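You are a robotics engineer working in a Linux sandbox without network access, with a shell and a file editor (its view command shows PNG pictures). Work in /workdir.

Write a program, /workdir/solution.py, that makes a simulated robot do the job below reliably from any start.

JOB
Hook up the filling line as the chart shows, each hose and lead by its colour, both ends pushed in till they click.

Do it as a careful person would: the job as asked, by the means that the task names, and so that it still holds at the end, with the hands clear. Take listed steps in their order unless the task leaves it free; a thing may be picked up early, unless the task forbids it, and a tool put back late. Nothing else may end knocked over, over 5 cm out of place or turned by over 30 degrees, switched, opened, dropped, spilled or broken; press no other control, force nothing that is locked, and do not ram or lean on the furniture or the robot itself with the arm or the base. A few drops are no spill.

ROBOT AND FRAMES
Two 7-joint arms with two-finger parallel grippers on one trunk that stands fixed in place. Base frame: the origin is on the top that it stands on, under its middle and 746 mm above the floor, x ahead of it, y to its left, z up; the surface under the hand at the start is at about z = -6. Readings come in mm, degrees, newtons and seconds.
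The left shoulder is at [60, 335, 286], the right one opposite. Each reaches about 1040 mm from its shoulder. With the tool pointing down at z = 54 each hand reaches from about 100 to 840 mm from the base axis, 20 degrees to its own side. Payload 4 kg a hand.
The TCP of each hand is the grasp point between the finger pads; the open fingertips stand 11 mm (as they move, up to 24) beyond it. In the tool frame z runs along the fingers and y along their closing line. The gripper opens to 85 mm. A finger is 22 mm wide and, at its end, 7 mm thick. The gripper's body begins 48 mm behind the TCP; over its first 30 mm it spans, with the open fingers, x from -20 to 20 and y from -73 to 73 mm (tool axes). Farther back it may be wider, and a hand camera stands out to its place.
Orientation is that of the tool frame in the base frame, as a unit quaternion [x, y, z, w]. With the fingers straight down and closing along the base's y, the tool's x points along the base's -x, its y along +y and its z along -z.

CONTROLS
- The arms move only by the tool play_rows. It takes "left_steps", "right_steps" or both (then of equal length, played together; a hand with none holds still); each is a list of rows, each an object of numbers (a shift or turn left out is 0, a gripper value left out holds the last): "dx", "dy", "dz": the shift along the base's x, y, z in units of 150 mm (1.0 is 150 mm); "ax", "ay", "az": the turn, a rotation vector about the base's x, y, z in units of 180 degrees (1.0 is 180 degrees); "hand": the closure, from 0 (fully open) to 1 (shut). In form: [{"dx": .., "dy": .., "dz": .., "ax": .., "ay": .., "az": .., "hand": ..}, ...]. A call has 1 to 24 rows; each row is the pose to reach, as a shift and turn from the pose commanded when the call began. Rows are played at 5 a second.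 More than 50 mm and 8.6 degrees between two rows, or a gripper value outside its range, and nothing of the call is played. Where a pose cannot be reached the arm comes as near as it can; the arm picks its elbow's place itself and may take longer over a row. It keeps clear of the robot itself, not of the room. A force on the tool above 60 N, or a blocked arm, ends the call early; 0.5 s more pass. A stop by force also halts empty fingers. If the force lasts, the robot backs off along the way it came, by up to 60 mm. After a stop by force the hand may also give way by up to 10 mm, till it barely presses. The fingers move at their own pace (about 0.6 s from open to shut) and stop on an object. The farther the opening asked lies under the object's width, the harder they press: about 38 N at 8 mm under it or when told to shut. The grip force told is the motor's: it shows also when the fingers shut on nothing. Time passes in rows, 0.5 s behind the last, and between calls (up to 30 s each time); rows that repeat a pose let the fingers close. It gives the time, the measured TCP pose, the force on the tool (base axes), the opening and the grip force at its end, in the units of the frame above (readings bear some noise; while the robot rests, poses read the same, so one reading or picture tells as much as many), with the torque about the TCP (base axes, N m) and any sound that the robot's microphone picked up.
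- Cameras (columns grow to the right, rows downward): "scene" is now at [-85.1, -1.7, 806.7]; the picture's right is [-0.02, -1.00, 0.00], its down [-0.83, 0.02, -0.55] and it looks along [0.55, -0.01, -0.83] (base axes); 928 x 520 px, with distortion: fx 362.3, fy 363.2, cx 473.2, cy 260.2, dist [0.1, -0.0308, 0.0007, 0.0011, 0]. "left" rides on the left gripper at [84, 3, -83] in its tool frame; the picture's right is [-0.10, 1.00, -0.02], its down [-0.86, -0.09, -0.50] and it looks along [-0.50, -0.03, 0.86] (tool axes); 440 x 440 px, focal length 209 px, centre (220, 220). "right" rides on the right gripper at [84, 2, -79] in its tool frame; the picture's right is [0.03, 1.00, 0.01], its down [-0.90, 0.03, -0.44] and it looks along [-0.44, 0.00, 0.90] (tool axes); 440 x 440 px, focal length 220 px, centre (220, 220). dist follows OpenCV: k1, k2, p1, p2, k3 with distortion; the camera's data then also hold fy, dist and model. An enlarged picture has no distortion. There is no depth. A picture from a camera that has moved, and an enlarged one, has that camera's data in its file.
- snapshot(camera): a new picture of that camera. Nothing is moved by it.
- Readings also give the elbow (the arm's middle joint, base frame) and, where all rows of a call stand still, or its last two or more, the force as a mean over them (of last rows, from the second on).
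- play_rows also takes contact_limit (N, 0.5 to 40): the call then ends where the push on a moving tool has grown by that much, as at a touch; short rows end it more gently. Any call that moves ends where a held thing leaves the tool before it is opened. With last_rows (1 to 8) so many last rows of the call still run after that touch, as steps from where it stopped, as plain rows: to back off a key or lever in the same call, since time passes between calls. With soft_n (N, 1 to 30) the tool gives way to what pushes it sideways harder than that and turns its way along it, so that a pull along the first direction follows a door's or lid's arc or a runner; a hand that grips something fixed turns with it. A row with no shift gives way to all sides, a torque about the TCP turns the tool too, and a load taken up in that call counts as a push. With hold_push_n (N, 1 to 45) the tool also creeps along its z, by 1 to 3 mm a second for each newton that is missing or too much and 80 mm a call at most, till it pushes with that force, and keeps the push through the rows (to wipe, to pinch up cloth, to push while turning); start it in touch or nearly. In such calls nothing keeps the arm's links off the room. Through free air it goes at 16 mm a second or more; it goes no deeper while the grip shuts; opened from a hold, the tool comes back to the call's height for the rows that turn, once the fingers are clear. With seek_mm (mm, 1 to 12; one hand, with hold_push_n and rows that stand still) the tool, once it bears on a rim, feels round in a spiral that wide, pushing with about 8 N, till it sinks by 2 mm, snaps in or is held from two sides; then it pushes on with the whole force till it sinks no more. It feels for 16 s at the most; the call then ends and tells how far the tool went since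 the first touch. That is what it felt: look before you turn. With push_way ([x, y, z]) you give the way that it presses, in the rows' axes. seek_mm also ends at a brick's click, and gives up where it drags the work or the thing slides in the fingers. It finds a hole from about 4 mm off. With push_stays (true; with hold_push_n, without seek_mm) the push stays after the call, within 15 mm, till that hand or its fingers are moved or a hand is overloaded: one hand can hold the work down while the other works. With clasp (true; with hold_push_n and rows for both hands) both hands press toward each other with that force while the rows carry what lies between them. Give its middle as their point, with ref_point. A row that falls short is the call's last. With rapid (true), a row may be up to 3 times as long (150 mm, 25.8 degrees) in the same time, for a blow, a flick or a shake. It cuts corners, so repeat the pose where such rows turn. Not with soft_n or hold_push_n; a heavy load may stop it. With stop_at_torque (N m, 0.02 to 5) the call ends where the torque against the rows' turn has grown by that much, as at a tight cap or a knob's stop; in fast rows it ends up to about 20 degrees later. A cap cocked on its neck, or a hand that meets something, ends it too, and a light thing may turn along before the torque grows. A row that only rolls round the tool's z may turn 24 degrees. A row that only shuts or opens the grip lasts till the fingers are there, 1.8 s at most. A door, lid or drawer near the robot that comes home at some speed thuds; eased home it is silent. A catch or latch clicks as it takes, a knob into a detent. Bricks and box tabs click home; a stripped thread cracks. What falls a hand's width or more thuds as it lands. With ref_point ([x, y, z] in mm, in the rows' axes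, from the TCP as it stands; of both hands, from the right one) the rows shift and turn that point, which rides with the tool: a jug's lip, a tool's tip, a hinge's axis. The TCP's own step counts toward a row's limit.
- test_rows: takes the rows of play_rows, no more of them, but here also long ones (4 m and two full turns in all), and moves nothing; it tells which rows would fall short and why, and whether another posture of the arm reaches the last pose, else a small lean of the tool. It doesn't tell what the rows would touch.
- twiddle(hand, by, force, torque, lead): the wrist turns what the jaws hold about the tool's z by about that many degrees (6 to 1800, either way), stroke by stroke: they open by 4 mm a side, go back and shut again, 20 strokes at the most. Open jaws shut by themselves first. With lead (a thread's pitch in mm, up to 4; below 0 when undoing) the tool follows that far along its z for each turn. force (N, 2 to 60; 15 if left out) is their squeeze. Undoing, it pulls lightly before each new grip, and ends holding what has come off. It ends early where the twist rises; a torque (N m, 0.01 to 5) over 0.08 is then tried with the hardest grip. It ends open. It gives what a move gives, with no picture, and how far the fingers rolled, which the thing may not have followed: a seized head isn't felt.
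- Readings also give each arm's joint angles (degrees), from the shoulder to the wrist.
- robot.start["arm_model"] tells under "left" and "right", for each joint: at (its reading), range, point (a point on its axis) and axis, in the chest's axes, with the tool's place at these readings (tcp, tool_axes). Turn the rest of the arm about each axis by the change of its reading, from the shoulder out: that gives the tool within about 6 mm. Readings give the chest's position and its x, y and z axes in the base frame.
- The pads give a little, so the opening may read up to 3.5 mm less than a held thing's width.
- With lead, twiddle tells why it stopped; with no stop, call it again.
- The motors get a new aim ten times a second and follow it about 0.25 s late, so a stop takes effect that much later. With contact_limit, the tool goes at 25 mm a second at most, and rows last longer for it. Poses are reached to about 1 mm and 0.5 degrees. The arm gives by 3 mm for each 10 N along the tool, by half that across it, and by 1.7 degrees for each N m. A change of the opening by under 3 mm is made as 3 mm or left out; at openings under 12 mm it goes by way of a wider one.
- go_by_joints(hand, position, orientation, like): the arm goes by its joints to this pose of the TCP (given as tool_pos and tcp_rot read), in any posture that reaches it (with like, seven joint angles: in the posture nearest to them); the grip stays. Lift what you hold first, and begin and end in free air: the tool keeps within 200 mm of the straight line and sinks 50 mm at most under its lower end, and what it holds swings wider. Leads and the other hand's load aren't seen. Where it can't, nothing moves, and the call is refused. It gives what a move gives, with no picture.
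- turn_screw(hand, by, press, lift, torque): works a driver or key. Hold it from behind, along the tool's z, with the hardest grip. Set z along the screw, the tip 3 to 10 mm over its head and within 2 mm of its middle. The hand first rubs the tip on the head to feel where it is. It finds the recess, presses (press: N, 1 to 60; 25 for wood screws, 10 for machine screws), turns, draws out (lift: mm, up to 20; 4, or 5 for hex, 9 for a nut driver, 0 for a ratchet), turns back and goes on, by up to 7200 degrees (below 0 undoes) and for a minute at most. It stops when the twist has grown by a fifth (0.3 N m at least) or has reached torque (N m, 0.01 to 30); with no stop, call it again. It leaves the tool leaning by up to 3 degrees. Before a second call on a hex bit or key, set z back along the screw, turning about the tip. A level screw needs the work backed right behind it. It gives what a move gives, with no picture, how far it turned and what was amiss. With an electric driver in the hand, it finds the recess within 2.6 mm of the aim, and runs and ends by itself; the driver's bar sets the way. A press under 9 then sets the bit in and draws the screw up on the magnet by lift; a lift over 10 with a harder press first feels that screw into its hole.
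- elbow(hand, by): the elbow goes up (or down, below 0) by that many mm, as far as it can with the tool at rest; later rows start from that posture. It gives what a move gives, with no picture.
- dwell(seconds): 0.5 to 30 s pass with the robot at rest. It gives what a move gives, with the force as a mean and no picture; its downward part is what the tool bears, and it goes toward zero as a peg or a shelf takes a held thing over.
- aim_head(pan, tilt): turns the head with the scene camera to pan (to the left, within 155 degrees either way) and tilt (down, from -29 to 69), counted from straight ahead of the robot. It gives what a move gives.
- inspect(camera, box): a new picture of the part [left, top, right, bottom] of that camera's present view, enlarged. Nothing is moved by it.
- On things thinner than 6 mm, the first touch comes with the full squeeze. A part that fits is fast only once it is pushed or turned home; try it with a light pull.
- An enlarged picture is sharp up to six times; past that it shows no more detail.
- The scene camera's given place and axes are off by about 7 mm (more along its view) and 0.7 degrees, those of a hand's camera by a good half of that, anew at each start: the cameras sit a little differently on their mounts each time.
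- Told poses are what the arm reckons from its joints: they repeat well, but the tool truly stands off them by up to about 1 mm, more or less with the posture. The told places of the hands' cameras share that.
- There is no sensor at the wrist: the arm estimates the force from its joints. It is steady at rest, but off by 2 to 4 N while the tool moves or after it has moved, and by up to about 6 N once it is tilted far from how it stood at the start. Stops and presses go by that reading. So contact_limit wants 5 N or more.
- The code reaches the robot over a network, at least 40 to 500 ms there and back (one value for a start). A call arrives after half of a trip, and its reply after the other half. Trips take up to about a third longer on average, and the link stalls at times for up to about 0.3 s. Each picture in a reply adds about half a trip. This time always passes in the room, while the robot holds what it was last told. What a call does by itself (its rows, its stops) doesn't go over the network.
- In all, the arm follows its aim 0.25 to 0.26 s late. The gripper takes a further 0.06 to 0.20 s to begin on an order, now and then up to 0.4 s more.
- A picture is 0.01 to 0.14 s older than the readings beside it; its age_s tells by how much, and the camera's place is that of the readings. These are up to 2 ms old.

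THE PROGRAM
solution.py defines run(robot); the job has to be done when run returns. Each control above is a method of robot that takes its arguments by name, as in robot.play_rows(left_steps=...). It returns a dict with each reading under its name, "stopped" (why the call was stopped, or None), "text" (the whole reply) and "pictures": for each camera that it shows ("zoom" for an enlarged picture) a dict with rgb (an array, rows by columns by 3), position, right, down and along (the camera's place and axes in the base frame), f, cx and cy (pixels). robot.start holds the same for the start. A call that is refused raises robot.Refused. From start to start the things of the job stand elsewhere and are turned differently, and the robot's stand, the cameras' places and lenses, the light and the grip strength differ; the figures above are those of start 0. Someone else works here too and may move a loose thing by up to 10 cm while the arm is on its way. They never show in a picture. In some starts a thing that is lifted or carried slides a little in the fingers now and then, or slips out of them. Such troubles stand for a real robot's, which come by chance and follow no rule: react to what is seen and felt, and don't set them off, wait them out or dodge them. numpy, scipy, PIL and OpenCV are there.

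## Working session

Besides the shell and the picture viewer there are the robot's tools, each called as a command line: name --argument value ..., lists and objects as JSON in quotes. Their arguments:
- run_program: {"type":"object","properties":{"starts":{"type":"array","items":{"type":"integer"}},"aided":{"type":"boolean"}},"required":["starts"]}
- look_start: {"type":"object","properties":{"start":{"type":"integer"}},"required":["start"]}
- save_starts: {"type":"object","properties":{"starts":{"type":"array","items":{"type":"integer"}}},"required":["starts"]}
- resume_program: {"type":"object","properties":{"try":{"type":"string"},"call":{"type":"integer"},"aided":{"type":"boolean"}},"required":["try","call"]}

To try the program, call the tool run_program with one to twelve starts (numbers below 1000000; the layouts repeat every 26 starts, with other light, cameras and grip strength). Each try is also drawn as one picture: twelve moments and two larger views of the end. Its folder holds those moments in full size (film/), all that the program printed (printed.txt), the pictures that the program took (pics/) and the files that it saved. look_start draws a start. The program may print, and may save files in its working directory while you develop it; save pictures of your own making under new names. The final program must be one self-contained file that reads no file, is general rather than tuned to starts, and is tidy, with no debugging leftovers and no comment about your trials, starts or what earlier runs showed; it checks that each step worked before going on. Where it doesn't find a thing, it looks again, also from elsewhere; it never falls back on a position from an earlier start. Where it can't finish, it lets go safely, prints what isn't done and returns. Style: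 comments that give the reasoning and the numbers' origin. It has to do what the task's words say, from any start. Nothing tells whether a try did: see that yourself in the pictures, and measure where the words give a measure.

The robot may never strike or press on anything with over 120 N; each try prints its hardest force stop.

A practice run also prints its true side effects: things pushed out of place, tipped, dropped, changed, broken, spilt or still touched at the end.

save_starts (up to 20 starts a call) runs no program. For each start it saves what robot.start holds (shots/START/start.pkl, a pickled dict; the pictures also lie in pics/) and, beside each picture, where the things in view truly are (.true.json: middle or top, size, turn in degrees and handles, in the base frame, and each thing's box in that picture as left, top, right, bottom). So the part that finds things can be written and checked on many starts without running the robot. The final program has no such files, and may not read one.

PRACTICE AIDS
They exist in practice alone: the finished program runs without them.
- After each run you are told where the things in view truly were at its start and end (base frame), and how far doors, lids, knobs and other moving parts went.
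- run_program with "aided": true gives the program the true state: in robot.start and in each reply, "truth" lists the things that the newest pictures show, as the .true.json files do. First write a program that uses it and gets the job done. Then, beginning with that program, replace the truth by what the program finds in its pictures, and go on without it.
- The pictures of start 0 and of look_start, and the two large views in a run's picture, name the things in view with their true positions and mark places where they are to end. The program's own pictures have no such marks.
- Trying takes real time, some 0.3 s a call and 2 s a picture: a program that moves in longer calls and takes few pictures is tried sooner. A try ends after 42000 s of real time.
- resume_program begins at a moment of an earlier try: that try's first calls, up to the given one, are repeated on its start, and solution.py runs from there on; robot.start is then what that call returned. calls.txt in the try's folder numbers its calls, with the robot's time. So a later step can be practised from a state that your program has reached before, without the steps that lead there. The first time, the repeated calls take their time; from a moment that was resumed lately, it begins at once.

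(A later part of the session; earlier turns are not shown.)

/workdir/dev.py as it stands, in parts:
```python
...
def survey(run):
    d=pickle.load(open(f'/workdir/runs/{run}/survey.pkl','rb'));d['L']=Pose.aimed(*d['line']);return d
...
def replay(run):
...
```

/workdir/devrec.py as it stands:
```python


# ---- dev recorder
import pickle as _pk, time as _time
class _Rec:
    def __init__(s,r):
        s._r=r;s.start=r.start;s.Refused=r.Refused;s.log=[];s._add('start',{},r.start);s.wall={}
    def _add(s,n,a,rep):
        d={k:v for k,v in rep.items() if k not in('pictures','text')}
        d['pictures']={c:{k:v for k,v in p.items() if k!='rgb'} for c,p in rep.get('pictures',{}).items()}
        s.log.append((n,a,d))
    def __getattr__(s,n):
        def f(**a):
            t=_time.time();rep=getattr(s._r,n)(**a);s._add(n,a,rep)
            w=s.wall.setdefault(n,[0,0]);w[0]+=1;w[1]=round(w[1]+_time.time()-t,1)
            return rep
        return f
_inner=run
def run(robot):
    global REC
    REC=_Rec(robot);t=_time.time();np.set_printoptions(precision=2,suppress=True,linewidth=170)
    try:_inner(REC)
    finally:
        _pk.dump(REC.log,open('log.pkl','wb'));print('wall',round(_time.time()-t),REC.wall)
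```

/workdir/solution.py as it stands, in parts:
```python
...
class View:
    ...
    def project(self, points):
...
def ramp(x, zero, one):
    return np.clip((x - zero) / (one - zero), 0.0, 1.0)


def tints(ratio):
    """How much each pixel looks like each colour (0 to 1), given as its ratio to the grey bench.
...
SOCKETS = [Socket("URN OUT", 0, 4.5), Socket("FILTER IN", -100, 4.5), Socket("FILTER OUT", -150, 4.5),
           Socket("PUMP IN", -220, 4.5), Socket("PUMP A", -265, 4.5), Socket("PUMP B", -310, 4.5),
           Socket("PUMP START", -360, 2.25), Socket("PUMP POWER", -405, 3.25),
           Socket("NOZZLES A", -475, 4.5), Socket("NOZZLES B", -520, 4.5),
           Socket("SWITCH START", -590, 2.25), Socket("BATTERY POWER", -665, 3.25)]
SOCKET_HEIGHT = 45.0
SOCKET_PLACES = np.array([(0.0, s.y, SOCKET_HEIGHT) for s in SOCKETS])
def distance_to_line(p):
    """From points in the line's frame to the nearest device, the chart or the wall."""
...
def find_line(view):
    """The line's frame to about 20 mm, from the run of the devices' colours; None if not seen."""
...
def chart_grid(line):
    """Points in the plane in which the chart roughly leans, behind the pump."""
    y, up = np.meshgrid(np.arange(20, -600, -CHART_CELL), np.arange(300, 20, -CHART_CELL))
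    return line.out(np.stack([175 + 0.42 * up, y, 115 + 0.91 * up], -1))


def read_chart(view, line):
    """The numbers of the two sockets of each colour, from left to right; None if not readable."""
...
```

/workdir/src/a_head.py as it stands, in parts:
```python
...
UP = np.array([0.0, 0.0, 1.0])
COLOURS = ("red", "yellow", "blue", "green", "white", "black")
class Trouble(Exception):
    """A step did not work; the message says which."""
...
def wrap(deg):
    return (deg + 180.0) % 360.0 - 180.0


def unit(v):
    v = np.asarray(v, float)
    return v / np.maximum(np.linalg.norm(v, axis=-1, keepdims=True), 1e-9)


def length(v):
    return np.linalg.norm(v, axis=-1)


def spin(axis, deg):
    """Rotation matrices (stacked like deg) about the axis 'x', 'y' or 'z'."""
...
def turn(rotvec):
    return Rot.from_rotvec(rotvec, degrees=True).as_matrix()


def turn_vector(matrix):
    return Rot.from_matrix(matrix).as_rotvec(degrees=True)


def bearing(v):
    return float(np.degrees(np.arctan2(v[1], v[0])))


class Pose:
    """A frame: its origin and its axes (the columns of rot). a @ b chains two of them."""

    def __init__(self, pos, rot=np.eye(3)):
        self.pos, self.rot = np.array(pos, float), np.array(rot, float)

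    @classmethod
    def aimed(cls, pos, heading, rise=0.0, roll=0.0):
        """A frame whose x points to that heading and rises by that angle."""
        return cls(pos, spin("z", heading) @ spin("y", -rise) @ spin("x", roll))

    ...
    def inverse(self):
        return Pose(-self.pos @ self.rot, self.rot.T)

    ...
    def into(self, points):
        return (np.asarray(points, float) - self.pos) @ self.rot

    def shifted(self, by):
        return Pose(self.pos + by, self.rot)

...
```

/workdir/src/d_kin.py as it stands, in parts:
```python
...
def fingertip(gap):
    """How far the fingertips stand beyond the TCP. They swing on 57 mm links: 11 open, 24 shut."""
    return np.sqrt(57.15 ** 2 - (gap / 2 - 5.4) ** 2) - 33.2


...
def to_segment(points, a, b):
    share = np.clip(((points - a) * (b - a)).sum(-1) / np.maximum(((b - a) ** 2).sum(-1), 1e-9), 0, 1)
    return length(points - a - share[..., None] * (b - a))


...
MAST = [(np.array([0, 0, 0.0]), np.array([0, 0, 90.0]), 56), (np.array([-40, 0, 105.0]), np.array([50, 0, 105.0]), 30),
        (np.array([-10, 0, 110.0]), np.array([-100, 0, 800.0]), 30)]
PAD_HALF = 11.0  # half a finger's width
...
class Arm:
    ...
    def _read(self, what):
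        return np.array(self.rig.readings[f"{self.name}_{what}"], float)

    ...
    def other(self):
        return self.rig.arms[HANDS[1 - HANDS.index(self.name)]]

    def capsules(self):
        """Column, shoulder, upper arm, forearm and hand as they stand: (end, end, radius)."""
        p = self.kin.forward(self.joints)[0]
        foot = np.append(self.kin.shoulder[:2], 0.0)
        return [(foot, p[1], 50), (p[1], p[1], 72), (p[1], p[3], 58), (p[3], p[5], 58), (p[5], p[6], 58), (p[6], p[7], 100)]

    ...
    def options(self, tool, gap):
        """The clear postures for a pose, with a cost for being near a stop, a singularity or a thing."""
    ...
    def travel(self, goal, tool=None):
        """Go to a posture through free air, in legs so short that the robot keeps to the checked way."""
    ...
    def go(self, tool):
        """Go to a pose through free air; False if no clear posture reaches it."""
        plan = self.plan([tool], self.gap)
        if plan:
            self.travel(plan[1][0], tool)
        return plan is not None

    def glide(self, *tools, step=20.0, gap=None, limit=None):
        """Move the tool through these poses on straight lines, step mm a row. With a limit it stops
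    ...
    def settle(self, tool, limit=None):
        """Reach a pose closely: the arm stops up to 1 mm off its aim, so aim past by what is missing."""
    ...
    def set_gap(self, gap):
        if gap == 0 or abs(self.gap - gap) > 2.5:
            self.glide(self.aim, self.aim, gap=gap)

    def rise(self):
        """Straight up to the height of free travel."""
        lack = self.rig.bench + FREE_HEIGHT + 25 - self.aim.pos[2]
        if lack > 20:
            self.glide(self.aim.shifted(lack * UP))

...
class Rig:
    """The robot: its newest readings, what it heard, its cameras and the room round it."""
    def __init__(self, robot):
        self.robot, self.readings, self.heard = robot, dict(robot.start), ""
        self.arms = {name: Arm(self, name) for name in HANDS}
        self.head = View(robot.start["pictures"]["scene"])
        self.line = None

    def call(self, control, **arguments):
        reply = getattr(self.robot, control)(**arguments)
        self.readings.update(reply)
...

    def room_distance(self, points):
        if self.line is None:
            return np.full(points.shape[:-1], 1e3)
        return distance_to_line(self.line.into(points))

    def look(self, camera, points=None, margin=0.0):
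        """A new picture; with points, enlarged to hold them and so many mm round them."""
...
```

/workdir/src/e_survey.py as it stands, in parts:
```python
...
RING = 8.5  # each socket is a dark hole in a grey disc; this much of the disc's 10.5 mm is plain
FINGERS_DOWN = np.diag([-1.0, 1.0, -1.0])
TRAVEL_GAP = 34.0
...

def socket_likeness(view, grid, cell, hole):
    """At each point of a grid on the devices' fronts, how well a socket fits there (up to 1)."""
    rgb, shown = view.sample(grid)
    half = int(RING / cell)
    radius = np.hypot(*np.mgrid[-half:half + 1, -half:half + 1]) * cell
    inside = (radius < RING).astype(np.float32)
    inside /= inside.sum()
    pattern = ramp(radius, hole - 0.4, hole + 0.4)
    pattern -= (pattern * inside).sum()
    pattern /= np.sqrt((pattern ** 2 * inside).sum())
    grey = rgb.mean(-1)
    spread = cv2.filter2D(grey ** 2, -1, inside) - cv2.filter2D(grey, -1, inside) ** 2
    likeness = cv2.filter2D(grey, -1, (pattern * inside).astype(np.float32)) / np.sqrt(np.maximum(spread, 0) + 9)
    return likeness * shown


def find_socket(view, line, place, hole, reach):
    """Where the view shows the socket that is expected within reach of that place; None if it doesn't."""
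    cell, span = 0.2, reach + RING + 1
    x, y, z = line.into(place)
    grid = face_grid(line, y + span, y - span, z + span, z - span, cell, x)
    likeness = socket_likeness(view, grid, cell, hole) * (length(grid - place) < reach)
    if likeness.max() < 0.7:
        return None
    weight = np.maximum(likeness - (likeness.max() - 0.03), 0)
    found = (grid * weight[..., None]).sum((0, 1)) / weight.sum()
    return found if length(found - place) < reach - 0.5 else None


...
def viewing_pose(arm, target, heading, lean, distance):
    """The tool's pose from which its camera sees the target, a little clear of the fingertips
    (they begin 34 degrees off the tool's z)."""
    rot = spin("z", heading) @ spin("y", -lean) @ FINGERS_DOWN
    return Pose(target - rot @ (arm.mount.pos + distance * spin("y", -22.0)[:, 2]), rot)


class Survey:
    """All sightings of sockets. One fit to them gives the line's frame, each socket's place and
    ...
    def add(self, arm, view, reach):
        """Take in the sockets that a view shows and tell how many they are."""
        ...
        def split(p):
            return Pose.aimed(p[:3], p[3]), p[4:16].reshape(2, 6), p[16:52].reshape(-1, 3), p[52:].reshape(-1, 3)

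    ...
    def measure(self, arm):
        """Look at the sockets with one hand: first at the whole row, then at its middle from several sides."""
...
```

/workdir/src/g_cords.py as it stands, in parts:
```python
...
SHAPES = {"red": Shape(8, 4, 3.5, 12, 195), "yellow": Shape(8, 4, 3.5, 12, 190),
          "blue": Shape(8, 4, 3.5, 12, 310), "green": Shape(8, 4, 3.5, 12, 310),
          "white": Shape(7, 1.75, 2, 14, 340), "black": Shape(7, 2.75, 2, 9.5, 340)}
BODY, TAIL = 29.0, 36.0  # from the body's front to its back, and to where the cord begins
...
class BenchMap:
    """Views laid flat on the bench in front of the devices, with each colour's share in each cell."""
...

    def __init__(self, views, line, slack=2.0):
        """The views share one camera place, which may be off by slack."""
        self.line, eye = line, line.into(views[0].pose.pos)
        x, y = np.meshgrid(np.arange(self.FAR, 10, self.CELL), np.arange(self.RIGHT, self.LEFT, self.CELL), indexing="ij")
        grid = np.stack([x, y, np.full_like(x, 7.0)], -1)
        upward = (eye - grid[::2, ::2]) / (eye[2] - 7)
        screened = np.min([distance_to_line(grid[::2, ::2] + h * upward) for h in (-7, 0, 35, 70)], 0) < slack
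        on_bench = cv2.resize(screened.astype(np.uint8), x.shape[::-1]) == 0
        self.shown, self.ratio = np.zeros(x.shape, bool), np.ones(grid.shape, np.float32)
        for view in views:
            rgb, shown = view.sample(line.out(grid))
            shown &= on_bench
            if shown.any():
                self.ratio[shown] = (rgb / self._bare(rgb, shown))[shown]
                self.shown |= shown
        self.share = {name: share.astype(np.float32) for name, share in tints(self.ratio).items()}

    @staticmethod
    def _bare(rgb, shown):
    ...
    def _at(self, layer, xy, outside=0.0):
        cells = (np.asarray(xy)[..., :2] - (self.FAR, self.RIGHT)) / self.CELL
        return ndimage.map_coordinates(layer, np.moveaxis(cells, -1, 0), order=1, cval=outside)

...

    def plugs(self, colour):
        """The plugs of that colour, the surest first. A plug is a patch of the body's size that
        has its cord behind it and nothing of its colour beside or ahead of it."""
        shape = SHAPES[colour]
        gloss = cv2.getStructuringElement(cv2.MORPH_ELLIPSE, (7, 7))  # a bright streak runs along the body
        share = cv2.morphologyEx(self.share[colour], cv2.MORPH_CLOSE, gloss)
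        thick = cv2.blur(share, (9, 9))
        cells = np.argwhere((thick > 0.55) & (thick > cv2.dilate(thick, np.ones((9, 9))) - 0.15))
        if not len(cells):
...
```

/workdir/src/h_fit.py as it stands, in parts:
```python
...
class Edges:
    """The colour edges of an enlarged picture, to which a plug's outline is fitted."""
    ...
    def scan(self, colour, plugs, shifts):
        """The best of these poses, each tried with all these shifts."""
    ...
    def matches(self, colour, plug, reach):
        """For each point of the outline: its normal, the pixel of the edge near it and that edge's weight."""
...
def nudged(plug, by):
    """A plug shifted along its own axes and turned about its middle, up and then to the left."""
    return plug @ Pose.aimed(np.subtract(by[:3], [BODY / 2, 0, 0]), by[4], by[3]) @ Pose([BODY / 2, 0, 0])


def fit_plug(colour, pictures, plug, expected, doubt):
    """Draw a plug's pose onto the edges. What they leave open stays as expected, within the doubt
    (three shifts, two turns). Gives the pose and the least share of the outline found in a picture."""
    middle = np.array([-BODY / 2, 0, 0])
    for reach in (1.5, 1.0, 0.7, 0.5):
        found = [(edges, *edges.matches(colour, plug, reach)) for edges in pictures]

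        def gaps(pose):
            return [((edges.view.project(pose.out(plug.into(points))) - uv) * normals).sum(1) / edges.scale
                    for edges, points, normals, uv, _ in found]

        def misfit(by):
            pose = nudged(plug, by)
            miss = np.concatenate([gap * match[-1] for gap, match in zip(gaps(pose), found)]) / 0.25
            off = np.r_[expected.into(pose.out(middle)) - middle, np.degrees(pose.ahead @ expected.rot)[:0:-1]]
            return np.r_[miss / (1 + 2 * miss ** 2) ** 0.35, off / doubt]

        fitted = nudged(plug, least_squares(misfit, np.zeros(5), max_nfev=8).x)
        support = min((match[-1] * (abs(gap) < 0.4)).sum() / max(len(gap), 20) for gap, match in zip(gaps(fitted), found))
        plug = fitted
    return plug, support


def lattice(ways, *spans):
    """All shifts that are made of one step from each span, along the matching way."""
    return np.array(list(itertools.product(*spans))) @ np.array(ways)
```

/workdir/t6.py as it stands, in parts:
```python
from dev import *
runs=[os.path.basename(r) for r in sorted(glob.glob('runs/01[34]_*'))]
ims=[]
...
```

View /workdir/v/a.png

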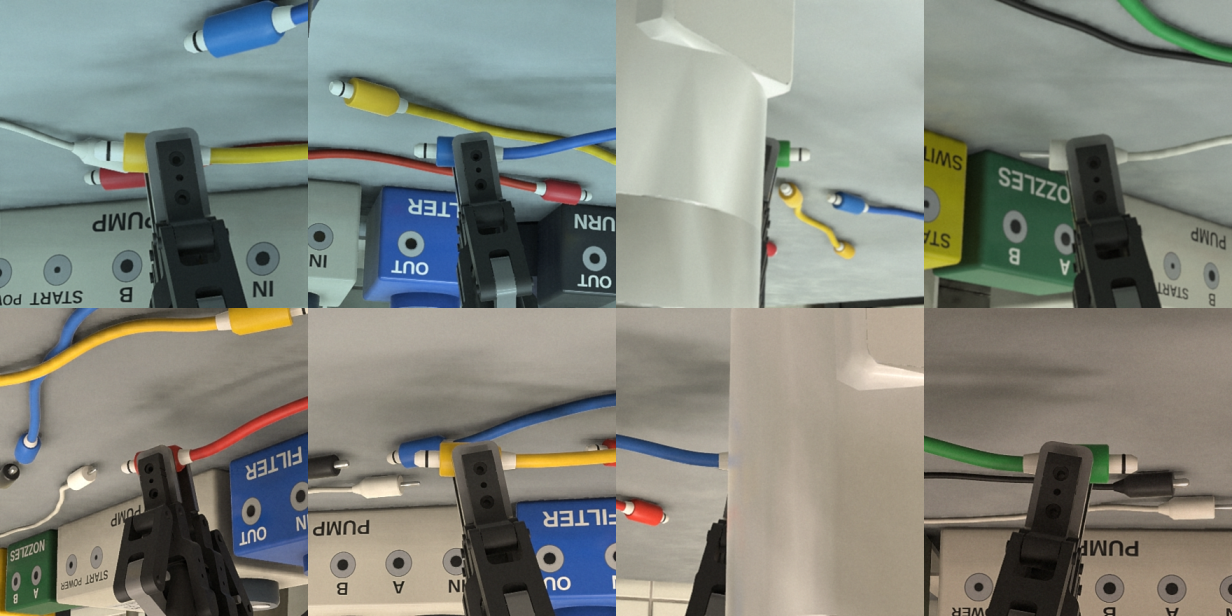

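```bash
cd /workdir && python3 - <<'E'
s=open('src/d_kin.py').read()
s=s.replace("""        self.line = None

    def call""","""        self.line = None
        self.plugged = {}  # socket's number: whether its plug is known to be home

    def call""")
s=s.replace("""        return distance_to_line(self.line.into(points))
""","""        local = self.line.into(points)
        return np.min([distance_to_line(local)] + [to_segment(local, SOCKET_PLACES[k], SOCKET_PLACES[k] - (30, 0, 0)) - 8
                                                   for k in self.plugged], 0)
""")
s=s.replace("""    def room_distance(self, points):
""","""    def room_distance(self, points):
        \"\"\"From these points to the nearest device, or plug that sits in one.\"\"\"
""")
open('src/d_kin.py','w').write(s)
s=open('src/g_cords.py').read()
s=s.replace("def __init__(self, views, line, slack=2.0):","def __init__(self, rig, views, slack=2.0):")
s=s.replace("        self.line, eye = line, line.into(views[0].pose.pos)\n","        line = self.line = rig.line\n        eye = line.into(views[0].pose.pos)\n")
a=s.index("        upward = (eye");b=s.index("        self.shown, self.ratio")
s=s[:a]+'''        coarse = grid[::2, ::2]
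        screened = np.min([rig.room_distance(line.out(coarse + (eye - coarse) * (z - 7) / (eye[2] - 7)))
                           for z in (0, 7, SOCKET_HEIGHT, 78)], 0) < slack
        on_bench = cv2.resize(screened.astype(np.uint8), x.shape[::-1]) == 0
'''+s[b:]
s=s.replace('''    def plugs(self, colour):''','''    def shows(self, points):
        return (self._at(self.shown.astype(np.float32), self.line.into(points)) > 0.9).all()

    def clutter(self, colour, pose, back, front, near, far):
        """The area (mm2) that other cords cover in two strips, one on each side of a pose's x."""
        if colour not in self._foreign:
            # A shadow is half as dark as the black lead, and thin fringes of colour are no cords.
            solid = np.any([share > 0.7 if name != "black" else self.ratio.max(-1) * (2 - share) < 0.44
                            for name, share in self.share.items() if name != colour], 0)
            self._foreign[colour] = ndimage.binary_opening(solid, np.ones((2, 2))).astype(np.float32)
        across = np.arange(near, far)
        spots = lattice(np.eye(3)[:2], np.arange(back, front), np.r_[across, -across])
        return self._at(self._foreign[colour], self.line.into(pose.out(spots))).sum()

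    def plugs(self, colour):''')
s=s.replace("for name, share in tints(self.ratio).items()}\n","for name, share in tints(self.ratio).items()}\n        self._foreign = {}\n")
open('src/g_cords.py','w').write(s)
s=open('src/h_fit.py').read()
a=s.index("def lattice");lat=s[a:];s=s[:a]
s+='''def enlarged(arm, colour, plug, margin):
    ends = plug.out([(-TAIL, 0, 0), (SHAPES[colour].nose, 0, 0)])
    return Edges(arm.rig.look(arm.name, ends, margin), arm.rig.line, plug.pos)


def measure_lying(arm, colour, rough):
    """The pose of a loose plug from the hand's camera; None if no plug lies about there."""
    edges = enlarged(arm, colour, rough, 14)
    rest = arm.rig.bench + SHAPES[colour].body
    sight = edges.view.pose.pos - rough.pos
    sight /= sight[2]
    flat = Pose.aimed(rough.pos + (rest - rough.pos[2]) * sight, rough.heading)
    # Most plugs lie flat, but one may be propped on a cord or hang from its own.
    for heights, rises in (([rough.pos[2] - rest], [rough.rise]), ((0, 7, 15, 25, 36), (-36, -24, -12, 0, 12, 24))):
        turned = [nudged(flat, [0, 0, 0, rise, swing]) for rise in rises for swing in range(-16, 17, 4)]
        shifts = lattice([*flat.rot.T[:2], sight], np.linspace(-8, 8, 21), np.linspace(-5, 5, 13), heights)
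        plug, support = fit_plug(colour, edges, edges.scan(colour, turned, shifts), flat, (30, 30, 12, 15, 30))
        print("  lying", colour, P(plug), round(plug.pos[2] - rest, 1), round(support, 2))  #dev
        if support > 0.6:
            if plug.out([-BODY / 2, 0, 0])[2] < rest + 5 and abs(plug.rise) < 6:
                # The bench's height is known better than the plug's size in the picture tells it.
                plug = fit_plug(colour, edges, plug, flat, (30, 30, 0.1, 0.5, 30))[0]
            return plug
    return None


def measure_held(edges, colour, expected):
    """The pose of the plug in the fingers, where it may have slid or tipped; None if it isn't seen."""
    slides = np.arange(-10, 10.1, 0.5)
    for sinks, tips, doubt in (([0], [0], (3, 1, 0.6, 0.8, 0.5)), (range(-8, 7, 2), range(-40, 41, 4), (6, 1, 3, 12, 0.5))):
        shifts = lattice(expected.rot.T, slides, np.linspace(-1.5, 1.5, 5), sinks)
        first = edges.scan(colour, [nudged(expected, [0, 0, 0, tip, 0]) for tip in tips], shifts)
        plug, support = fit_plug(colour, edges, first, expected, doubt)
        print("  held", P(expected.inverse() @ plug), round(support, 2))  #dev
        if support > 0.6:
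            return plug
    return plug if support > 0.35 else None


def measure_standout(arm, colour, socket):
    """How far the body of the plug in a socket stands off the device; None if no plug is seen there."""
    edges = enlarged(arm, colour, socket @ Pose([-5, 0, 0]), 9)
    shifts = lattice(socket.rot.T[:2], np.arange(-SHAPES[colour].nose, 2.1, 0.4), np.linspace(-2, 2, 9))
    plug, support = fit_plug(colour, edges, edges.scan(colour, [socket @ Pose([-0.5, 0, 0])], shifts), socket, (10, 1, 0.2, 1, 2))
    print("  standout", P(socket.inverse() @ plug), round(support, 2))  #dev
    return -socket.into(plug.pos)[0] if support > 0.4 else None


'''
a=s.index("def fit_plug");b=s.index("def enlarged")
s=s[:a]+'''def fit_plug(colour, edges, plug, expected, doubt):
    """Draw a plug's pose onto the edges. What they leave open stays as expected, within the doubt
    (three shifts, two turns). Gives the pose and the share of its outline that lies on an edge."""
    middle = np.array([-BODY / 2, 0, 0])
    for reach in (1.5, 1.0, 0.7, 0.5):
        points, normals, uv, weights = edges.matches(colour, plug, reach)
        own = plug.into(points)

        def gaps(pose):
            return ((edges.view.project(pose.out(own)) - uv) * normals).sum(1) / edges.scale

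        def misfit(by):
            pose = nudged(plug, by)
            miss = gaps(pose) * weights / 0.25
            off = np.r_[expected.into(pose.out(middle)) - middle, np.degrees(pose.ahead @ expected.rot)[:0:-1]]
            return np.r_[miss / (1 + 2 * miss ** 2) ** 0.35, off / doubt]  # a false edge counts for little

        plug = nudged(plug, least_squares(misfit, np.zeros(5), max_nfev=10).x)
    return plug, (weights * (abs(gaps(plug)) < 0.4)).sum() / max(len(weights), 20)


'''+s[b:]
open('src/h_fit.py','w').write(s)
s=open('src/a_head.py').read()
s=s.replace("class Pose:",lat+"class Pose:")
open('src/a_head.py','w').write(s)
s=open('src/e_survey.py').read()
s=s.replace("def socket_likeness(view, grid, cell, hole):","def socket_likeness(view, grid, cell, hole, ring=RING):").replace("half = int(RING / cell)","half = int(ring / cell)").replace("(radius < RING)","(radius < ring)")
s=s.replace("def find_socket(view, line, place, hole, reach):","def find_socket(view, line, place, hole, reach, ring=RING):").replace("reach + RING + 1","reach + ring + 1").replace("socket_likeness(view, grid, cell, hole) * (length","socket_likeness(view, grid, cell, hole, ring) * (length")
open('src/e_survey.py','w').write(s)
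E
cat > src/i_move.py <<'E'
# ------------------------------------------------------------------- planning grasps and carries

FINGER = 7.0  # a fingertip's thickness
CARRY_HEIGHT = 75.0  # of a carried plug: the fingertips then pass 15 mm over those in their sockets
HOVER, LOOK = 28.0, 110.0  # heights over the grasp for the last and the first look at a plug

# handle: the frame of what is taken; grip: the tool in that frame; way: the handle's later poses
Move = namedtuple("Move", "cost arm posture handle radius grip opening way")


def grip_frame(radius, lean, roll, opening):
    """The tool in a plug's frame. It leans back, so that its body clears the devices and its camera
    looks over the plug at the socket. The fingers stay 5 mm behind the front and 1 mm over the bench."""
    rot = spin("x", roll) @ spin("y", -lean) @ FINGERS_DOWN
    lean, tilt = np.radians([lean, abs(roll)])
    depth = (radius - min(1.0, radius / 5) - (opening / 2 + FINGER) * np.sin(tilt)) / np.cos(tilt)
    tips = spin("x", roll) @ [-5 - PAD_HALF * np.cos(lean), 0, PAD_HALF * np.sin(lean) - depth]
    return Pose(tips - rot[:, 2] * fingertip(2 * radius), rot)


def raised(tool, by):
    """The tool drawn up from a grasp in the plane of its pads."""
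    return tool.shifted(by * unit(UP - tool.rot[:, 1] * tool.rot[2, 1]))


def cheapest_move(arms, choices):
    """The best of the choices (penalty, handle, radius, grip, opening, way) that an arm can do, or None."""
    best, barred = None, set()
    for penalty, handle, radius, grip, opening, way in sorted(choices, key=lambda choice: choice[0]):
        if best is not None and penalty + 3 > best.cost:
            break
        grasp = handle @ grip
        for arm in arms:
            if (arm, handle, grip) in barred or not len(arm.options(grasp, opening)[0]):
                barred.add((arm, handle, grip))
                continue
            if len(arm.options(way[-1] @ grip, opening)[0]):
                plan = arm.plan([raised(grasp, LOOK), raised(grasp, HOVER), grasp] + [pose @ grip for pose in way], opening)
                if plan and (best is None or plan[0] / 3 + penalty < best.cost):
                    best = Move(plan[0] / 3 + penalty, arm, plan[1][0], handle, radius, grip, opening, way)
    return best


def carry_way(line, plug, k, swing, detour, roll):
    """A plug's poses from the bench into socket k: up, across to a place that far before the socket
    while it turns by swing, then forward and down."""
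    start = line.inverse() @ plug
    top = np.r_[start.pos[:2], CARRY_HEIGHT]
    before = np.array([-detour, SOCKETS[k].y, CARRY_HEIGHT])
    out = np.array([min(top[0], -detour), top[1], CARRY_HEIGHT])
    count = int(max(length(before - out) / 90, abs(swing) / 25)) + 1
    way = [Pose(top, start.rot)]
    way += [Pose.aimed(out + s * (before - out), s * swing - swing, (1 - s) * start.rise, s * roll) for s in np.linspace(0, 1, count + 1)]
    way += [Pose.aimed(SOCKET_PLACES[k] + (x, 0, z), 0, 0, roll) for x, z in ((-34, CARRY_HEIGHT - SOCKET_HEIGHT), (-34, 0), (0, 0))]
    return [line @ pose for pose in way]


def free_openings(bench, colour, handle, radius):
    """The openings, the wider first, at which the fingers land on the bare bench beside a handle."""
    return [opening for opening in (2 * radius + 12, 2 * radius + 6)
            if bench.clutter(colour, handle, -28, -3, radius + 1.5, opening / 2 + FINGER + 1.5) < 12]


def plan_hookup(rig, arms, colour, plug, openings, k, swing, anchor):
    """How to take a plug and bring it to socket k. anchor: where its cord is fast, if it is."""
    radius, choices = SHAPES[colour].body, []
    for (narrow, opening), lean, roll in itertools.product(enumerate(openings), (10, 20, 30, 42), (0, -8, 8)):
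        if roll and opening != openings[-1]:
            continue
        grip = grip_frame(radius, lean, roll, opening)
        for end_roll, (rank, detour) in itertools.product((0, -15, 15, -30, 30), enumerate((120, 70, 180))):
            way = carry_way(rig.line, plug, k, swing, detour, end_roll - roll)
            if anchor is None or max(length(pose.out([-TAIL, 0, 0]) - anchor) for pose in way[1:]) < max(
                    0.85 * SHAPES[colour].reach, length(way[0].out([-TAIL, 0, 0]) - anchor) + 3):
                penalty = narrow + (lean - 10) / 5 + abs(roll) / 2 + abs(end_roll) / 7 + 1.5 * rank
                choices.append((penalty, plug, radius, grip, opening, way))
    return cheapest_move(arms, choices)


def awkwardness(bench, colour, plug):
    """How bad a place is for a loose plug: near the devices or other cords, or hard to reach."""
    x, y, _ = bench.line.into(plug.pos)
    to_feet = min(np.hypot(plug.pos[0] - 60, plug.pos[1] - foot) for foot in (-335, 0, 335))
    return (10 * ramp(-x, 110, 30) + 5 * ramp(bench.clutter(colour, plug, -50, 20, 0, 35), 0, 300)
            + 10 * ramp(to_feet, 210, 90) + 10 * ramp(length(plug.pos[:2]), 720, 920) + 100 * (x < -430 or not -900 < y < 230))


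def plan_tow(rig, bench, seen, swing, anchor, by_cord):
    """How to draw a plug that can't be taken as it lies to a better place: by its body, with the
    hand at any slant, or else by its cord."""
    colour, plug, shape = seen.colour, seen.pose, SHAPES[seen.colour]
    middle = plug @ Pose([-16, 0, 0])
    holds = [] if by_cord else [(0, middle, shape.body, (0, -10, 10, -17, 17, -24, 24))]
    holds += [(5 * n + 20, Pose.aimed(seen.path[n], bearing(seen.path[n - 3] - seen.path[n + 3])), shape.cord, [0])
              for n in (5, 9, 14, 20, 28) if n + 3 < len(seen.path)]
    for slack, hold, radius, rolls in holds:
        goals = []
        for heading, distance in itertools.product(range(0, 360, 30), (60, 100, 150)):
            shift = distance * spin("z", heading)[:, 0]
            if anchor is not None and length(hold.pos + shift - anchor) > shape.reach - slack - 15:
                continue
            trail = middle.pos - hold.pos - shift
            if slack and length(trail) < slack + 45:
                continue
            twist = 0 if slack else np.clip(swing, -30, 30)
            ends = Pose.aimed(hold.pos + shift + unit(trail) * slack, bearing(trail) if slack else plug.heading + twist)
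            goals.append((awkwardness(bench, colour, ends @ Pose([16, 0, 0])) + distance / 100, shift, twist))
        goals = sorted(goals, key=lambda goal: goal[0])[:5]
        choices = []
        for facing in (0, 180):
            to_handle = Pose.aimed([0, 0, 0], facing) @ Pose([16, 0, 0])
            handle = hold @ to_handle
            for opening, lean, roll in itertools.product(free_openings(bench, colour, handle, max(radius, 5)), (0, 20, 40), rolls):
                grip = grip_frame(radius, lean, roll, opening)
                for cost, shift, twist in goals:
                    way = [Pose.aimed(np.r_[(hold.pos + s * shift)[:2], rig.bench + radius + lift], hold.heading + s * twist) @ to_handle
                           for s, lift in ((0.15, 0 if roll else 12), (0.5, 12), (1, 12), (1, 1))]
                    choices.append((cost + lean / 20 + abs(roll) * opening / 100, handle, radius, grip, opening, way))
        move = cheapest_move(rig.arms.values(), choices)
        if move:
            return move
    return None


E
cat > src/j_plug.py <<'E'
# ------------------------------------------------------------------------ pushing a plug home

HARDEST_PUSH = 50.0  # push fits take 45 N at most, and the robot stops itself at 60
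FLUSH = 1.3  # a plug that is home is seen within this of its device


def push(arm, home, axis, overrun):
    """Push along the axis toward the tool's pose home, in short steps, till it clicks, the force is
    at its limit or the tool is past home by overrun. Then take the force off. Gives whether it
    clicked and the greatest force."""
    rig = arm.rig
    heard, idle, hardest = len(rig.heard), arm.force, 0.0
    slack = Pose(arm.aim.pos - arm.pose.pos, arm.aim.rot @ arm.pose.rot.T)
    log = [(arm.aim.pos, arm.aim.rot, arm.pose.pos, arm.pose.rot, arm.force, arm._read("wrist_torque"), arm.joints)]; PUSHES.append((arm.name, home.pos, axis, log)); txt = []  #dev
    for _ in range(30):
        force = idle - arm.force
        along = force @ axis
        hardest = max(hardest, along)
        txt.append("%.1f:%.0f,%.0f,%.0f" % ((arm.pose.pos - home.pos) @ axis, *(force @ rig.line.rot)))  #dev
        if "snap" in rig.heard[heard:] or along > HARDEST_PUSH - 3 or (arm.pose.pos - home.pos) @ axis > overrun:
            break
        aside = force - along * axis
        aside *= ramp(length(aside), 2, 5)  # the reading is off by 2 to 4 N
        twist = turn(0.7 * turn_vector(home.rot @ arm.pose.rot.T))
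        step = (3.0 if along < 35 else 2.0) * (axis + 0.15 * UP * ramp(along, 3, 8))
        if not arm.glide(Pose(arm.aim.pos + step - 0.2 * aside, twist @ arm.aim.rot)):
            break
        log.append((arm.aim.pos, arm.aim.rot, arm.pose.pos, arm.pose.rot, arm.force, arm._read("wrist_torque"), arm.joints))  #dev
    print("  push", " ".join(txt), rig.heard[heard:])  #dev
    arm.glide(Pose(arm.pose.pos + slack.pos, slack.rot @ arm.pose.rot), step=8)
    return "snap" in rig.heard[heard:], hardest


def lined_up(tool, plug, socket):
    """The tool's pose that puts the plug it holds home in the socket, turned as little as may be."""
    twist = Rot.align_vectors([socket.ahead], [plug.ahead])[0].as_matrix()
    return Pose(socket.pos + twist @ (tool.pos - plug.pos), twist @ tool.rot)


def insert(arm, colour, k, socket, held):
    """Put the plug, which is held before the socket, into it. held is the plug's pose in the
    tool's frame. Gives whether it clicked; if not, it is at least so far in that it stays."""
    rig, shape, axis = arm.rig, SHAPES[colour], socket.ahead
    # The camera looks from behind and above, so a miss is most likely one in height.
    for aside, higher in ((0, 0), (0, 1.3), (0, -1.3), (0, 2.6), (0, -2.6), (1.3, 0), (-1.3, 0)):
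        plug = arm.pose @ held
        view = rig.look(arm.name, [plug.out([-TAIL, 0, 0]), socket.pos], 10)
        plug = measure_held(Edges(view, rig.line, plug.pos), colour, plug)
        if plug is None or abs(arm.gap - 2 * shape.body) > 2.5:
            raise Trouble(f"the {colour} plug is no longer properly in the fingers")
        view.hidden[:] = 0  # the hole shows in the narrow slot between the fingers
        hole = find_socket(view, rig.line, socket.pos, SOCKETS[k].hole, 4, SOCKETS[k].hole + 2)
        print("  hole", None if hole is None else socket.into(hole))  #dev
        mouth = Pose(socket.pos if hole is None else hole, socket.rot) @ Pose([0, aside, higher])
        home, held = lined_up(arm.pose, plug, mouth), arm.pose.inverse() @ plug
        if not arm.plan([home.shifted(-30 * axis), home.shifted(-4 * axis)], arm.gap, from_here=True):
            raise Trouble(f"the {colour} plug has turned too far in the fingers")
        if not arm.settle(home.shifted(-(shape.nose + 2.5) * axis), limit=8):
            raise Trouble(f"something is in the way before {SOCKETS[k].label}")
        clicked, _ = push(arm, home, axis, 2.5)
        if clicked:
            return True
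        standout = measure_standout(arm, colour, mouth)
        if standout is not None and standout < shape.nose - 4:
            return False
        arm.glide(home.shifted(-34 * axis), step=5)
    raise Trouble(f"the {colour} plug does not go into {SOCKETS[k].label}")


def press_home(arm, colour, socket, grip):
    """Where the fingers slid on the body, they take the plug by its neck and push on its shoulder.
    They begin open, beside the body. Gives whether it clicked or stood the hardest push."""
    home = socket @ Pose([5 - BODY - 0.5, 0, 0]) @ grip
    standout = measure_standout(arm, colour, socket)
    if standout is None:
        return False
    arm.settle(home.shifted(-(standout + 0.5) * socket.ahead), limit=8)
    arm.set_gap(0)
    clicked, force = push(arm, home, socket.ahead, 6)
    arm.set_gap(2 * SHAPES[colour].body + 10)
    return clicked or force > HARDEST_PUSH - 6


E
cat > src/k_job.py <<'E'
# -------------------------------------------------------------------------------------- the job

class Job:
    def __init__(self, robot):
        self.rig = Rig(robot)
        self.arms = list(self.rig.arms.values())
        self.survey = Survey(self.rig)
        self.wiring = None
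        self.head_error = np.zeros(3)
        self.loose = []  # the newest sightings of loose plugs
        self.last_seen = {}  # colour: where its other end was
        self.failures = []  # (colour, place) of each attempt that came to nothing
        self.pops = 0

    # --- getting to know the place

    def park(self, but=None):
        for arm in self.arms:
            if arm is not but:
                arm.park()

    def look_at(self, target, distance, headings=range(0, 360, 45), leans=(-15, 5, 25, 45)):
        """Bring the hand that gets there most easily to see the target, from as steep as it can."""
        best = None
        for arm, heading, (rank, lean) in itertools.product(self.arms, headings, enumerate(leans)):
            tool = viewing_pose(arm, target, self.rig.line.heading + heading, lean, distance)
            sight = np.linspace(tool.out(arm.mount.pos), target, 12)[:-2]
            if self.rig.room_distance(sight).min() > 0 and all(
                    to_segment(sight, a, b).min() > r for a, b, r in MAST + arm.capsules()[:2] + arm.other.capsules()[:2]):
                plan = arm.plan([tool], arm.gap)
                if plan and (best is None or plan[0] + 2 * rank < best[0]):
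                    best = (plan[0] + 2 * rank, arm, tool)
        if best is None:
            return None
        self.park(but=best[1])
        best[1].rise()
        return best[1] if best[1].go(best[2]) else None

    def find_devices(self):
        rig = self.rig
        rig.line = find_line(rig.head)
        for arm in self.arms:
            arm.set_gap(TRAVEL_GAP)
        self.park()
        for pan in (0.0, -35.0, 35.0, -70.0, 70.0):
            rig.call("aim_head", pan=pan, tilt=55.0)
            by_head = rig.line = find_line(rig.look("scene"))
            if by_head is not None:
                break
        else:
            raise Trouble("the row of devices is not in sight")
        for arm in self.arms:
            self.survey.measure(arm)
            arm.park()
        # The hands have now placed the row exactly; that tells how far the head's camera is off.
        middle = SOCKET_PLACES.mean(0)
        true, ray = rig.line.out(middle) - rig.head.pose.pos, by_head.out(middle) - rig.head.pose.pos
        self.head_error = true - ray * true[2] / ray[2]
        save_survey(rig)  #dev

    def find_wiring(self):
        rig = self.rig
        corners = chart_grid(rig.line)[[0, 0, -1, -1], [0, -1, 0, -1]]
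        self.wiring = read_chart(rig.look("scene", corners), rig.line)
        for distance in (330, 400, 280):
            if self.wiring is None:
                arm = self.look_at(rig.line.out([140, -290, 290]), distance, (0, -25, 25), (55, 40))
                self.wiring = arm and read_chart(rig.look(arm.name, corners), rig.line)
        if self.wiring is None:
            raise Trouble("the chart can't be read")

    # --- choosing the next plug

    def open_sockets(self, colour):
        return [k for k in self.wiring[colour] if k not in self.rig.plugged]

    def take_in(self, bench):
        """Put what a new map shows in place of older sightings there."""
        wanted = [colour for colour in COLOURS if self.open_sockets(colour)]
        new = [seen for colour in wanted for seen in bench.plugs(colour)]
        around = lattice(np.eye(3)[:2], (-50, -15, 20), (-20, 20))
        self.loose = new + [old for old in self.loose if old.colour in wanted and not bench.shows(old.pose.out(around))
                            and all(seen.colour != old.colour or length(seen.pose.pos - old.pose.pos) > 40 for seen in new)]
        return new

    def overview(self):
        self.park()
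        views = [self.rig.look("scene", self.rig.line.out(lattice(np.eye(3)[:2], (0, -420), ends)), 10)
                 for ends in ((250, -330), (-300, -880))]
        for view in views:
            view.pose = view.pose.shifted(self.head_error)
        bench = BenchMap(self.rig, views, slack=4)
        self.take_in(bench)
        save_map(bench, self.loose)  #dev
        return bench

    def search(self, colour):
        """Look with the hands for a plug that the head doesn't see, first where its cord led."""
        line = self.rig.line
        places = list(line.out(lattice(np.eye(3)[:2], (-80, -290), np.linspace(100, -820, 5))))
        if colour in self.last_seen:
            places = [self.last_seen[colour]] + sorted(places, key=lambda place: length(place - self.last_seen[colour]))
        anchor = self.anchor(colour)
        for place in places:
            arm = (anchor is None or length(place - anchor) < SHAPES[colour].reach + 100) and self.look_at(place, 280)
            if arm:
                bench = BenchMap(self.rig, [self.rig.look(arm.name)])
                if any(seen.colour == colour and self.tried(seen) < 3 for seen in self.take_in(bench)):
                    return bench
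        self.failures += [(colour, np.zeros(3))] * 3
        raise Trouble(f"a {colour} plug is not to be found")

    def tried(self, seen):
        return sum(colour == seen.colour and length(place - seen.pose.pos) < 25 for colour, place in self.failures)

    def anchor(self, colour):
        """Where the cord leaves its plug that is in a socket; None while both ends are loose."""
        fast = [k for k in self.wiring[colour] if k in self.rig.plugged]
        return self.survey.socket(fast[0]).out([-TAIL, 0, 0]) if fast else None

    def destination(self, seen):
        """A plug's socket, and the turn toward it that leaves the cord in a plain bow, without a
        loop: clockwise for its left end, the other way for its right end."""
        line, anchor = self.rig.line, self.anchor(seen.colour)
        root = seen.path[-1] if anchor is None else anchor - 25 * line.ahead
        chord = (bearing(seen.pose.pos - root) - line.heading) % 360
        k = self.open_sockets(seen.colour)[0 if chord < 180 else -1]
        heading = chord + wrap(seen.pose.heading - line.heading - chord)
        return k, (0 if k == self.wiring[seen.colour][0] else 360) - heading

    def under_bow(self, colour, point):
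        """Whether that cord, once hooked up, hangs over or round this point."""
        x, y, _ = self.rig.line.into(point)
        left, right = (SOCKETS[k].y for k in self.wiring[colour])
        return x > -160 and right - 30 < y < left + 30

    def next_colour(self):
        """Finish a cord that is begun. Else take one that lies on top, that will hang over no loose
        plug and that is near the devices, for it is then drawn across no other."""
        wanted = [colour for colour in COLOURS if self.open_sockets(colour)]

        def cost(colour):
            own = [seen for seen in self.loose if seen.colour == colour and seen.score > 0.6]
            return (-10 * (self.anchor(colour) is not None) + 2.5 * sum(c == colour for c, _ in self.failures)
                    + 4 * any(seen.under & set(wanted) for seen in own)
                    + sum(self.under_bow(colour, seen.pose.pos) for seen in self.loose if seen.colour != colour)
                    - np.mean([self.rig.line.into(seen.path)[:, 0].mean() for seen in own] or [-500]) / 100)

        return min(wanted, key=cost)

    def hookup_move(self, bench, seen, arms):
        openings = free_openings(bench, seen.colour, seen.pose, SHAPES[seen.colour].body)
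        return plan_hookup(self.rig, arms, seen.colour, seen.pose, openings, *self.destination(seen), self.anchor(seen.colour))

    def other_end(self, seen):
        """Where the cord's other plug will lie once this one is in its socket."""
        shape, socket = SHAPES[seen.colour], self.survey.socket(self.destination(seen)[0])
        onward = unit(seen.path[-1] - seen.path[max(len(seen.path) - 8, 0)])
        place = seen.path[-1] + onward * (shape.reach + TAIL - 5 * len(seen.path))
        root = socket.out([-70, 0, -SOCKET_HEIGHT])
        if length(place - root) < shape.reach:
            return Pose.aimed(place, bearing(onward))
        return Pose.aimed(root + unit(place - root) * shape.reach, bearing(place - root))

    def next_plug(self):
        bench = self.overview()
        colour = self.next_colour()
        if not any(seen.colour == colour and self.tried(seen) < 3 for seen in self.loose):
            bench = self.search(colour)
        ranked = []
        for seen in self.loose:
            if seen.colour == colour:
                move = self.hookup_move(bench, seen, self.arms)
                cost = (20 if move is None else move.cost) + 30 * ramp(seen.score, 0.75, 0.45) + 10 * self.tried(seen)
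                if self.anchor(colour) is None:
                    cost += 2 * awkwardness(bench, colour, self.other_end(seen))
                ranked.append((cost, seen, move))
        print("NEXT", colour, [(round(c), self.rig.line.into(s.pose.pos)[:2].round().tolist(), m and m.arm.name) for c, s, m in ranked], "call", len(REC.log) - 1)  #dev
        return min(ranked, key=lambda entry: entry[0])[1:]

    # --- handling a plug

    def go_over(self, move):
        arm, tool = move.arm, raised(move.handle @ move.grip, LOOK)
        self.park(but=arm)
        if abs(arm.joints - move.posture).max() > 6:
            arm.travel(move.posture, tool)

    def examine(self, seen, move):
        """Look at a plug from close by. Gives a map of its surroundings and a new, exact sighting."""
        for _ in range(3):
            if move is not None:
                self.go_over(move)
            arm = move.arm if move is not None else self.look_at(seen.pose.pos, 230)
            if arm is None:
                break
            bench = BenchMap(self.rig, [self.rig.look(arm.name)])
            near = [new for new in self.take_in(bench) if new.colour == seen.colour and length(new.pose.pos - seen.pose.pos) < 140]
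            save_map(bench, near)  #dev
            if not near:
                break
            before, seen = seen, min(near, key=lambda new: length(new.pose.pos - seen.pose.pos) - 100 * new.score)
            plug = measure_lying(arm, seen.colour, seen.pose) if length(seen.pose.pos - before.pose.pos) < 50 else None
            if plug is not None:
                return bench, seen._replace(pose=plug)
            move = None
        raise Trouble(f"the {seen.colour} plug is not where it was seen")

    def take(self, move, colour):
        """Take a plug, after a last look, or a cord. Gives the handle's pose in the tool's frame."""
        arm, handle = move.arm, move.handle
        self.go_over(move)
        if not arm.glide(raised(handle @ move.grip, 80), gap=move.opening) or not arm.glide(raised(handle @ move.grip, HOVER), limit=8):
            raise Trouble(f"the hand met something over the {colour} cord")
        if move.radius == SHAPES[colour].body:
            plug = measure_lying(arm, colour, self.plug)
            if plug is None:
                raise Trouble(f"the {colour} plug has moved")
            handle = plug @ self.plug.inverse() @ handle
        grasp = handle @ move.grip
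        arm.glide(raised(grasp, 18), grasp, limit=6)
        if arm.pose.pos[2] > grasp.pos[2] + 2.5:
            raise Trouble(f"a finger came down on something beside the {colour} cord")
        held = arm.pose.inverse() @ handle
        arm.set_gap(0)
        print("  took", arm.name, "gap", arm.gap, "grip", arm._read("grip_force"), "off", handle.into(arm.pose.pos) - handle.into(grasp.pos))  #dev
        # The closing fingers centre the plug and set it straight between them.
        ahead = unit(held.ahead * (1, 0, 1))
        return Pose(held.pos * (1, 0, 1), np.array([ahead, (0, 1, 0), np.cross(ahead, (0, 1, 0))]).T)

    def tow(self, bench, seen):
        move = plan_tow(self.rig, bench, seen, self.destination(seen)[1], self.anchor(seen.colour), self.tried(seen) > 2)
        if move is None:
            raise Trouble(f"no hand can get at the {seen.colour} plug")
        print("  TOW", move.arm.name, "r", move.radius, describe(move, self.rig))  #dev
        self.take(move, seen.colour)
        move.arm.glide(*(pose @ move.grip for pose in move.way), limit=10)

    def hook_up(self, seen, move):
        arm, colour, k = move.arm, seen.colour, self.destination(seen)[0]
        socket = self.survey.socket(k)
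        print("  HOOK", arm.name, SOCKETS[k].label, "swing", round(self.destination(seen)[1]), describe(move, self.rig))  #dev
        held = self.take(move, colour)
        if abs(arm.gap - 2 * move.radius) > 1.8:
            raise Trouble(f"the fingers did not close on the {colour} plug alone")
        if self.anchor(colour) is None:
            self.last_seen[colour] = self.other_end(seen).pos
        self.loose = [other for other in self.loose if other.colour != colour]
        # A plug that is home holds about 30 N, so a cord that catches stops the arm well before.
        if not arm.glide(*(pose @ move.grip for pose in move.way[:-1]), limit=12):
            raise Trouble(f"the {colour} cord caught, or its plug slipped out, on the way")
        clicked = insert(arm, colour, k, socket, held)
        self.rig.plugged[k] = False
        arm.set_gap(2 * move.radius + 10)
        firm = clicked or press_home(arm, colour, socket, socket.inverse() @ move.way[-1] @ move.grip)
        self.judge(arm, colour, k, firm)

    def judge(self, arm, colour, k, firm):
        """Note what a hand sees in a socket: nothing, a plug that stands out, or one that is home."""
        standout = measure_standout(arm, colour, self.survey.socket(k))
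        if standout is not None:
            self.rig.plugged[k] = firm and standout < FLUSH
        elif find_socket(self.rig.look(arm.name, self.survey.socket(k).pos, 20), self.rig.line,
                         self.survey.socket(k).pos, SOCKETS[k].hole, 3) is not None:
            self.rig.plugged.pop(k, None)
        else:
            self.rig.plugged[k] = firm
        print("  JUDGE", SOCKETS[k].label, self.rig.plugged.get(k))  #dev

    def colour_of(self, k):
        return next(colour for colour in COLOURS if k in self.wiring[colour])

    def push_again(self, k):
        """Go back to a plug that sits in its socket but isn't home."""
        colour, socket = self.colour_of(k), self.survey.socket(k)
        radius = SHAPES[colour].body
        del self.rig.plugged[k]  # so that it is no obstacle to the hand
        try:
            neck = socket @ Pose([-BODY, 0, 0])
            move = cheapest_move(self.arms, [
                (lean / 5 + abs(roll) / 7, neck, radius, Pose.aimed([0, 0, 0], 0, 0, roll) @ grip_frame(radius, lean, 0, 0), 2 * radius + 10, [socket])
                for lean in (10, 20) for roll in (0, -15, 15, -30, 30)])
            if move is None:
                raise Trouble(f"no hand reaches {SOCKETS[k].label}")
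            self.go_over(move)
            if not move.arm.glide(raised(neck @ move.grip, HOVER), neck @ move.grip, gap=move.opening, limit=8):
                raise Trouble(f"the hand met something at {SOCKETS[k].label}")
            firm = press_home(move.arm, colour, socket, move.grip)
        finally:
            self.rig.plugged[k] = False
        self.judge(move.arm, colour, k, firm)

    def check_sockets(self):
        for k, home in sorted(self.rig.plugged.items()):
            arm = self.look_at(self.survey.socket(k).out([-15, 0, 0]), 200, (0, -45, 45, -90, 90), (0, 15, 30))
            if arm is not None:
                self.judge(arm, self.colour_of(k), k, home)

    def clear_hands(self):
        """Lay down whatever a hand still holds, let go and lift the hands off the work."""
        line = self.rig.line
        for arm in self.arms:
            if 2 < arm.gap < 19:
                tips = line.into(arm.pose.out([0, 0, fingertip(arm.gap)]))
                if tips[2] > 25:
                    arm.glide(arm.aim.shifted(min(-120 - tips[0], 0) * line.ahead), limit=10)
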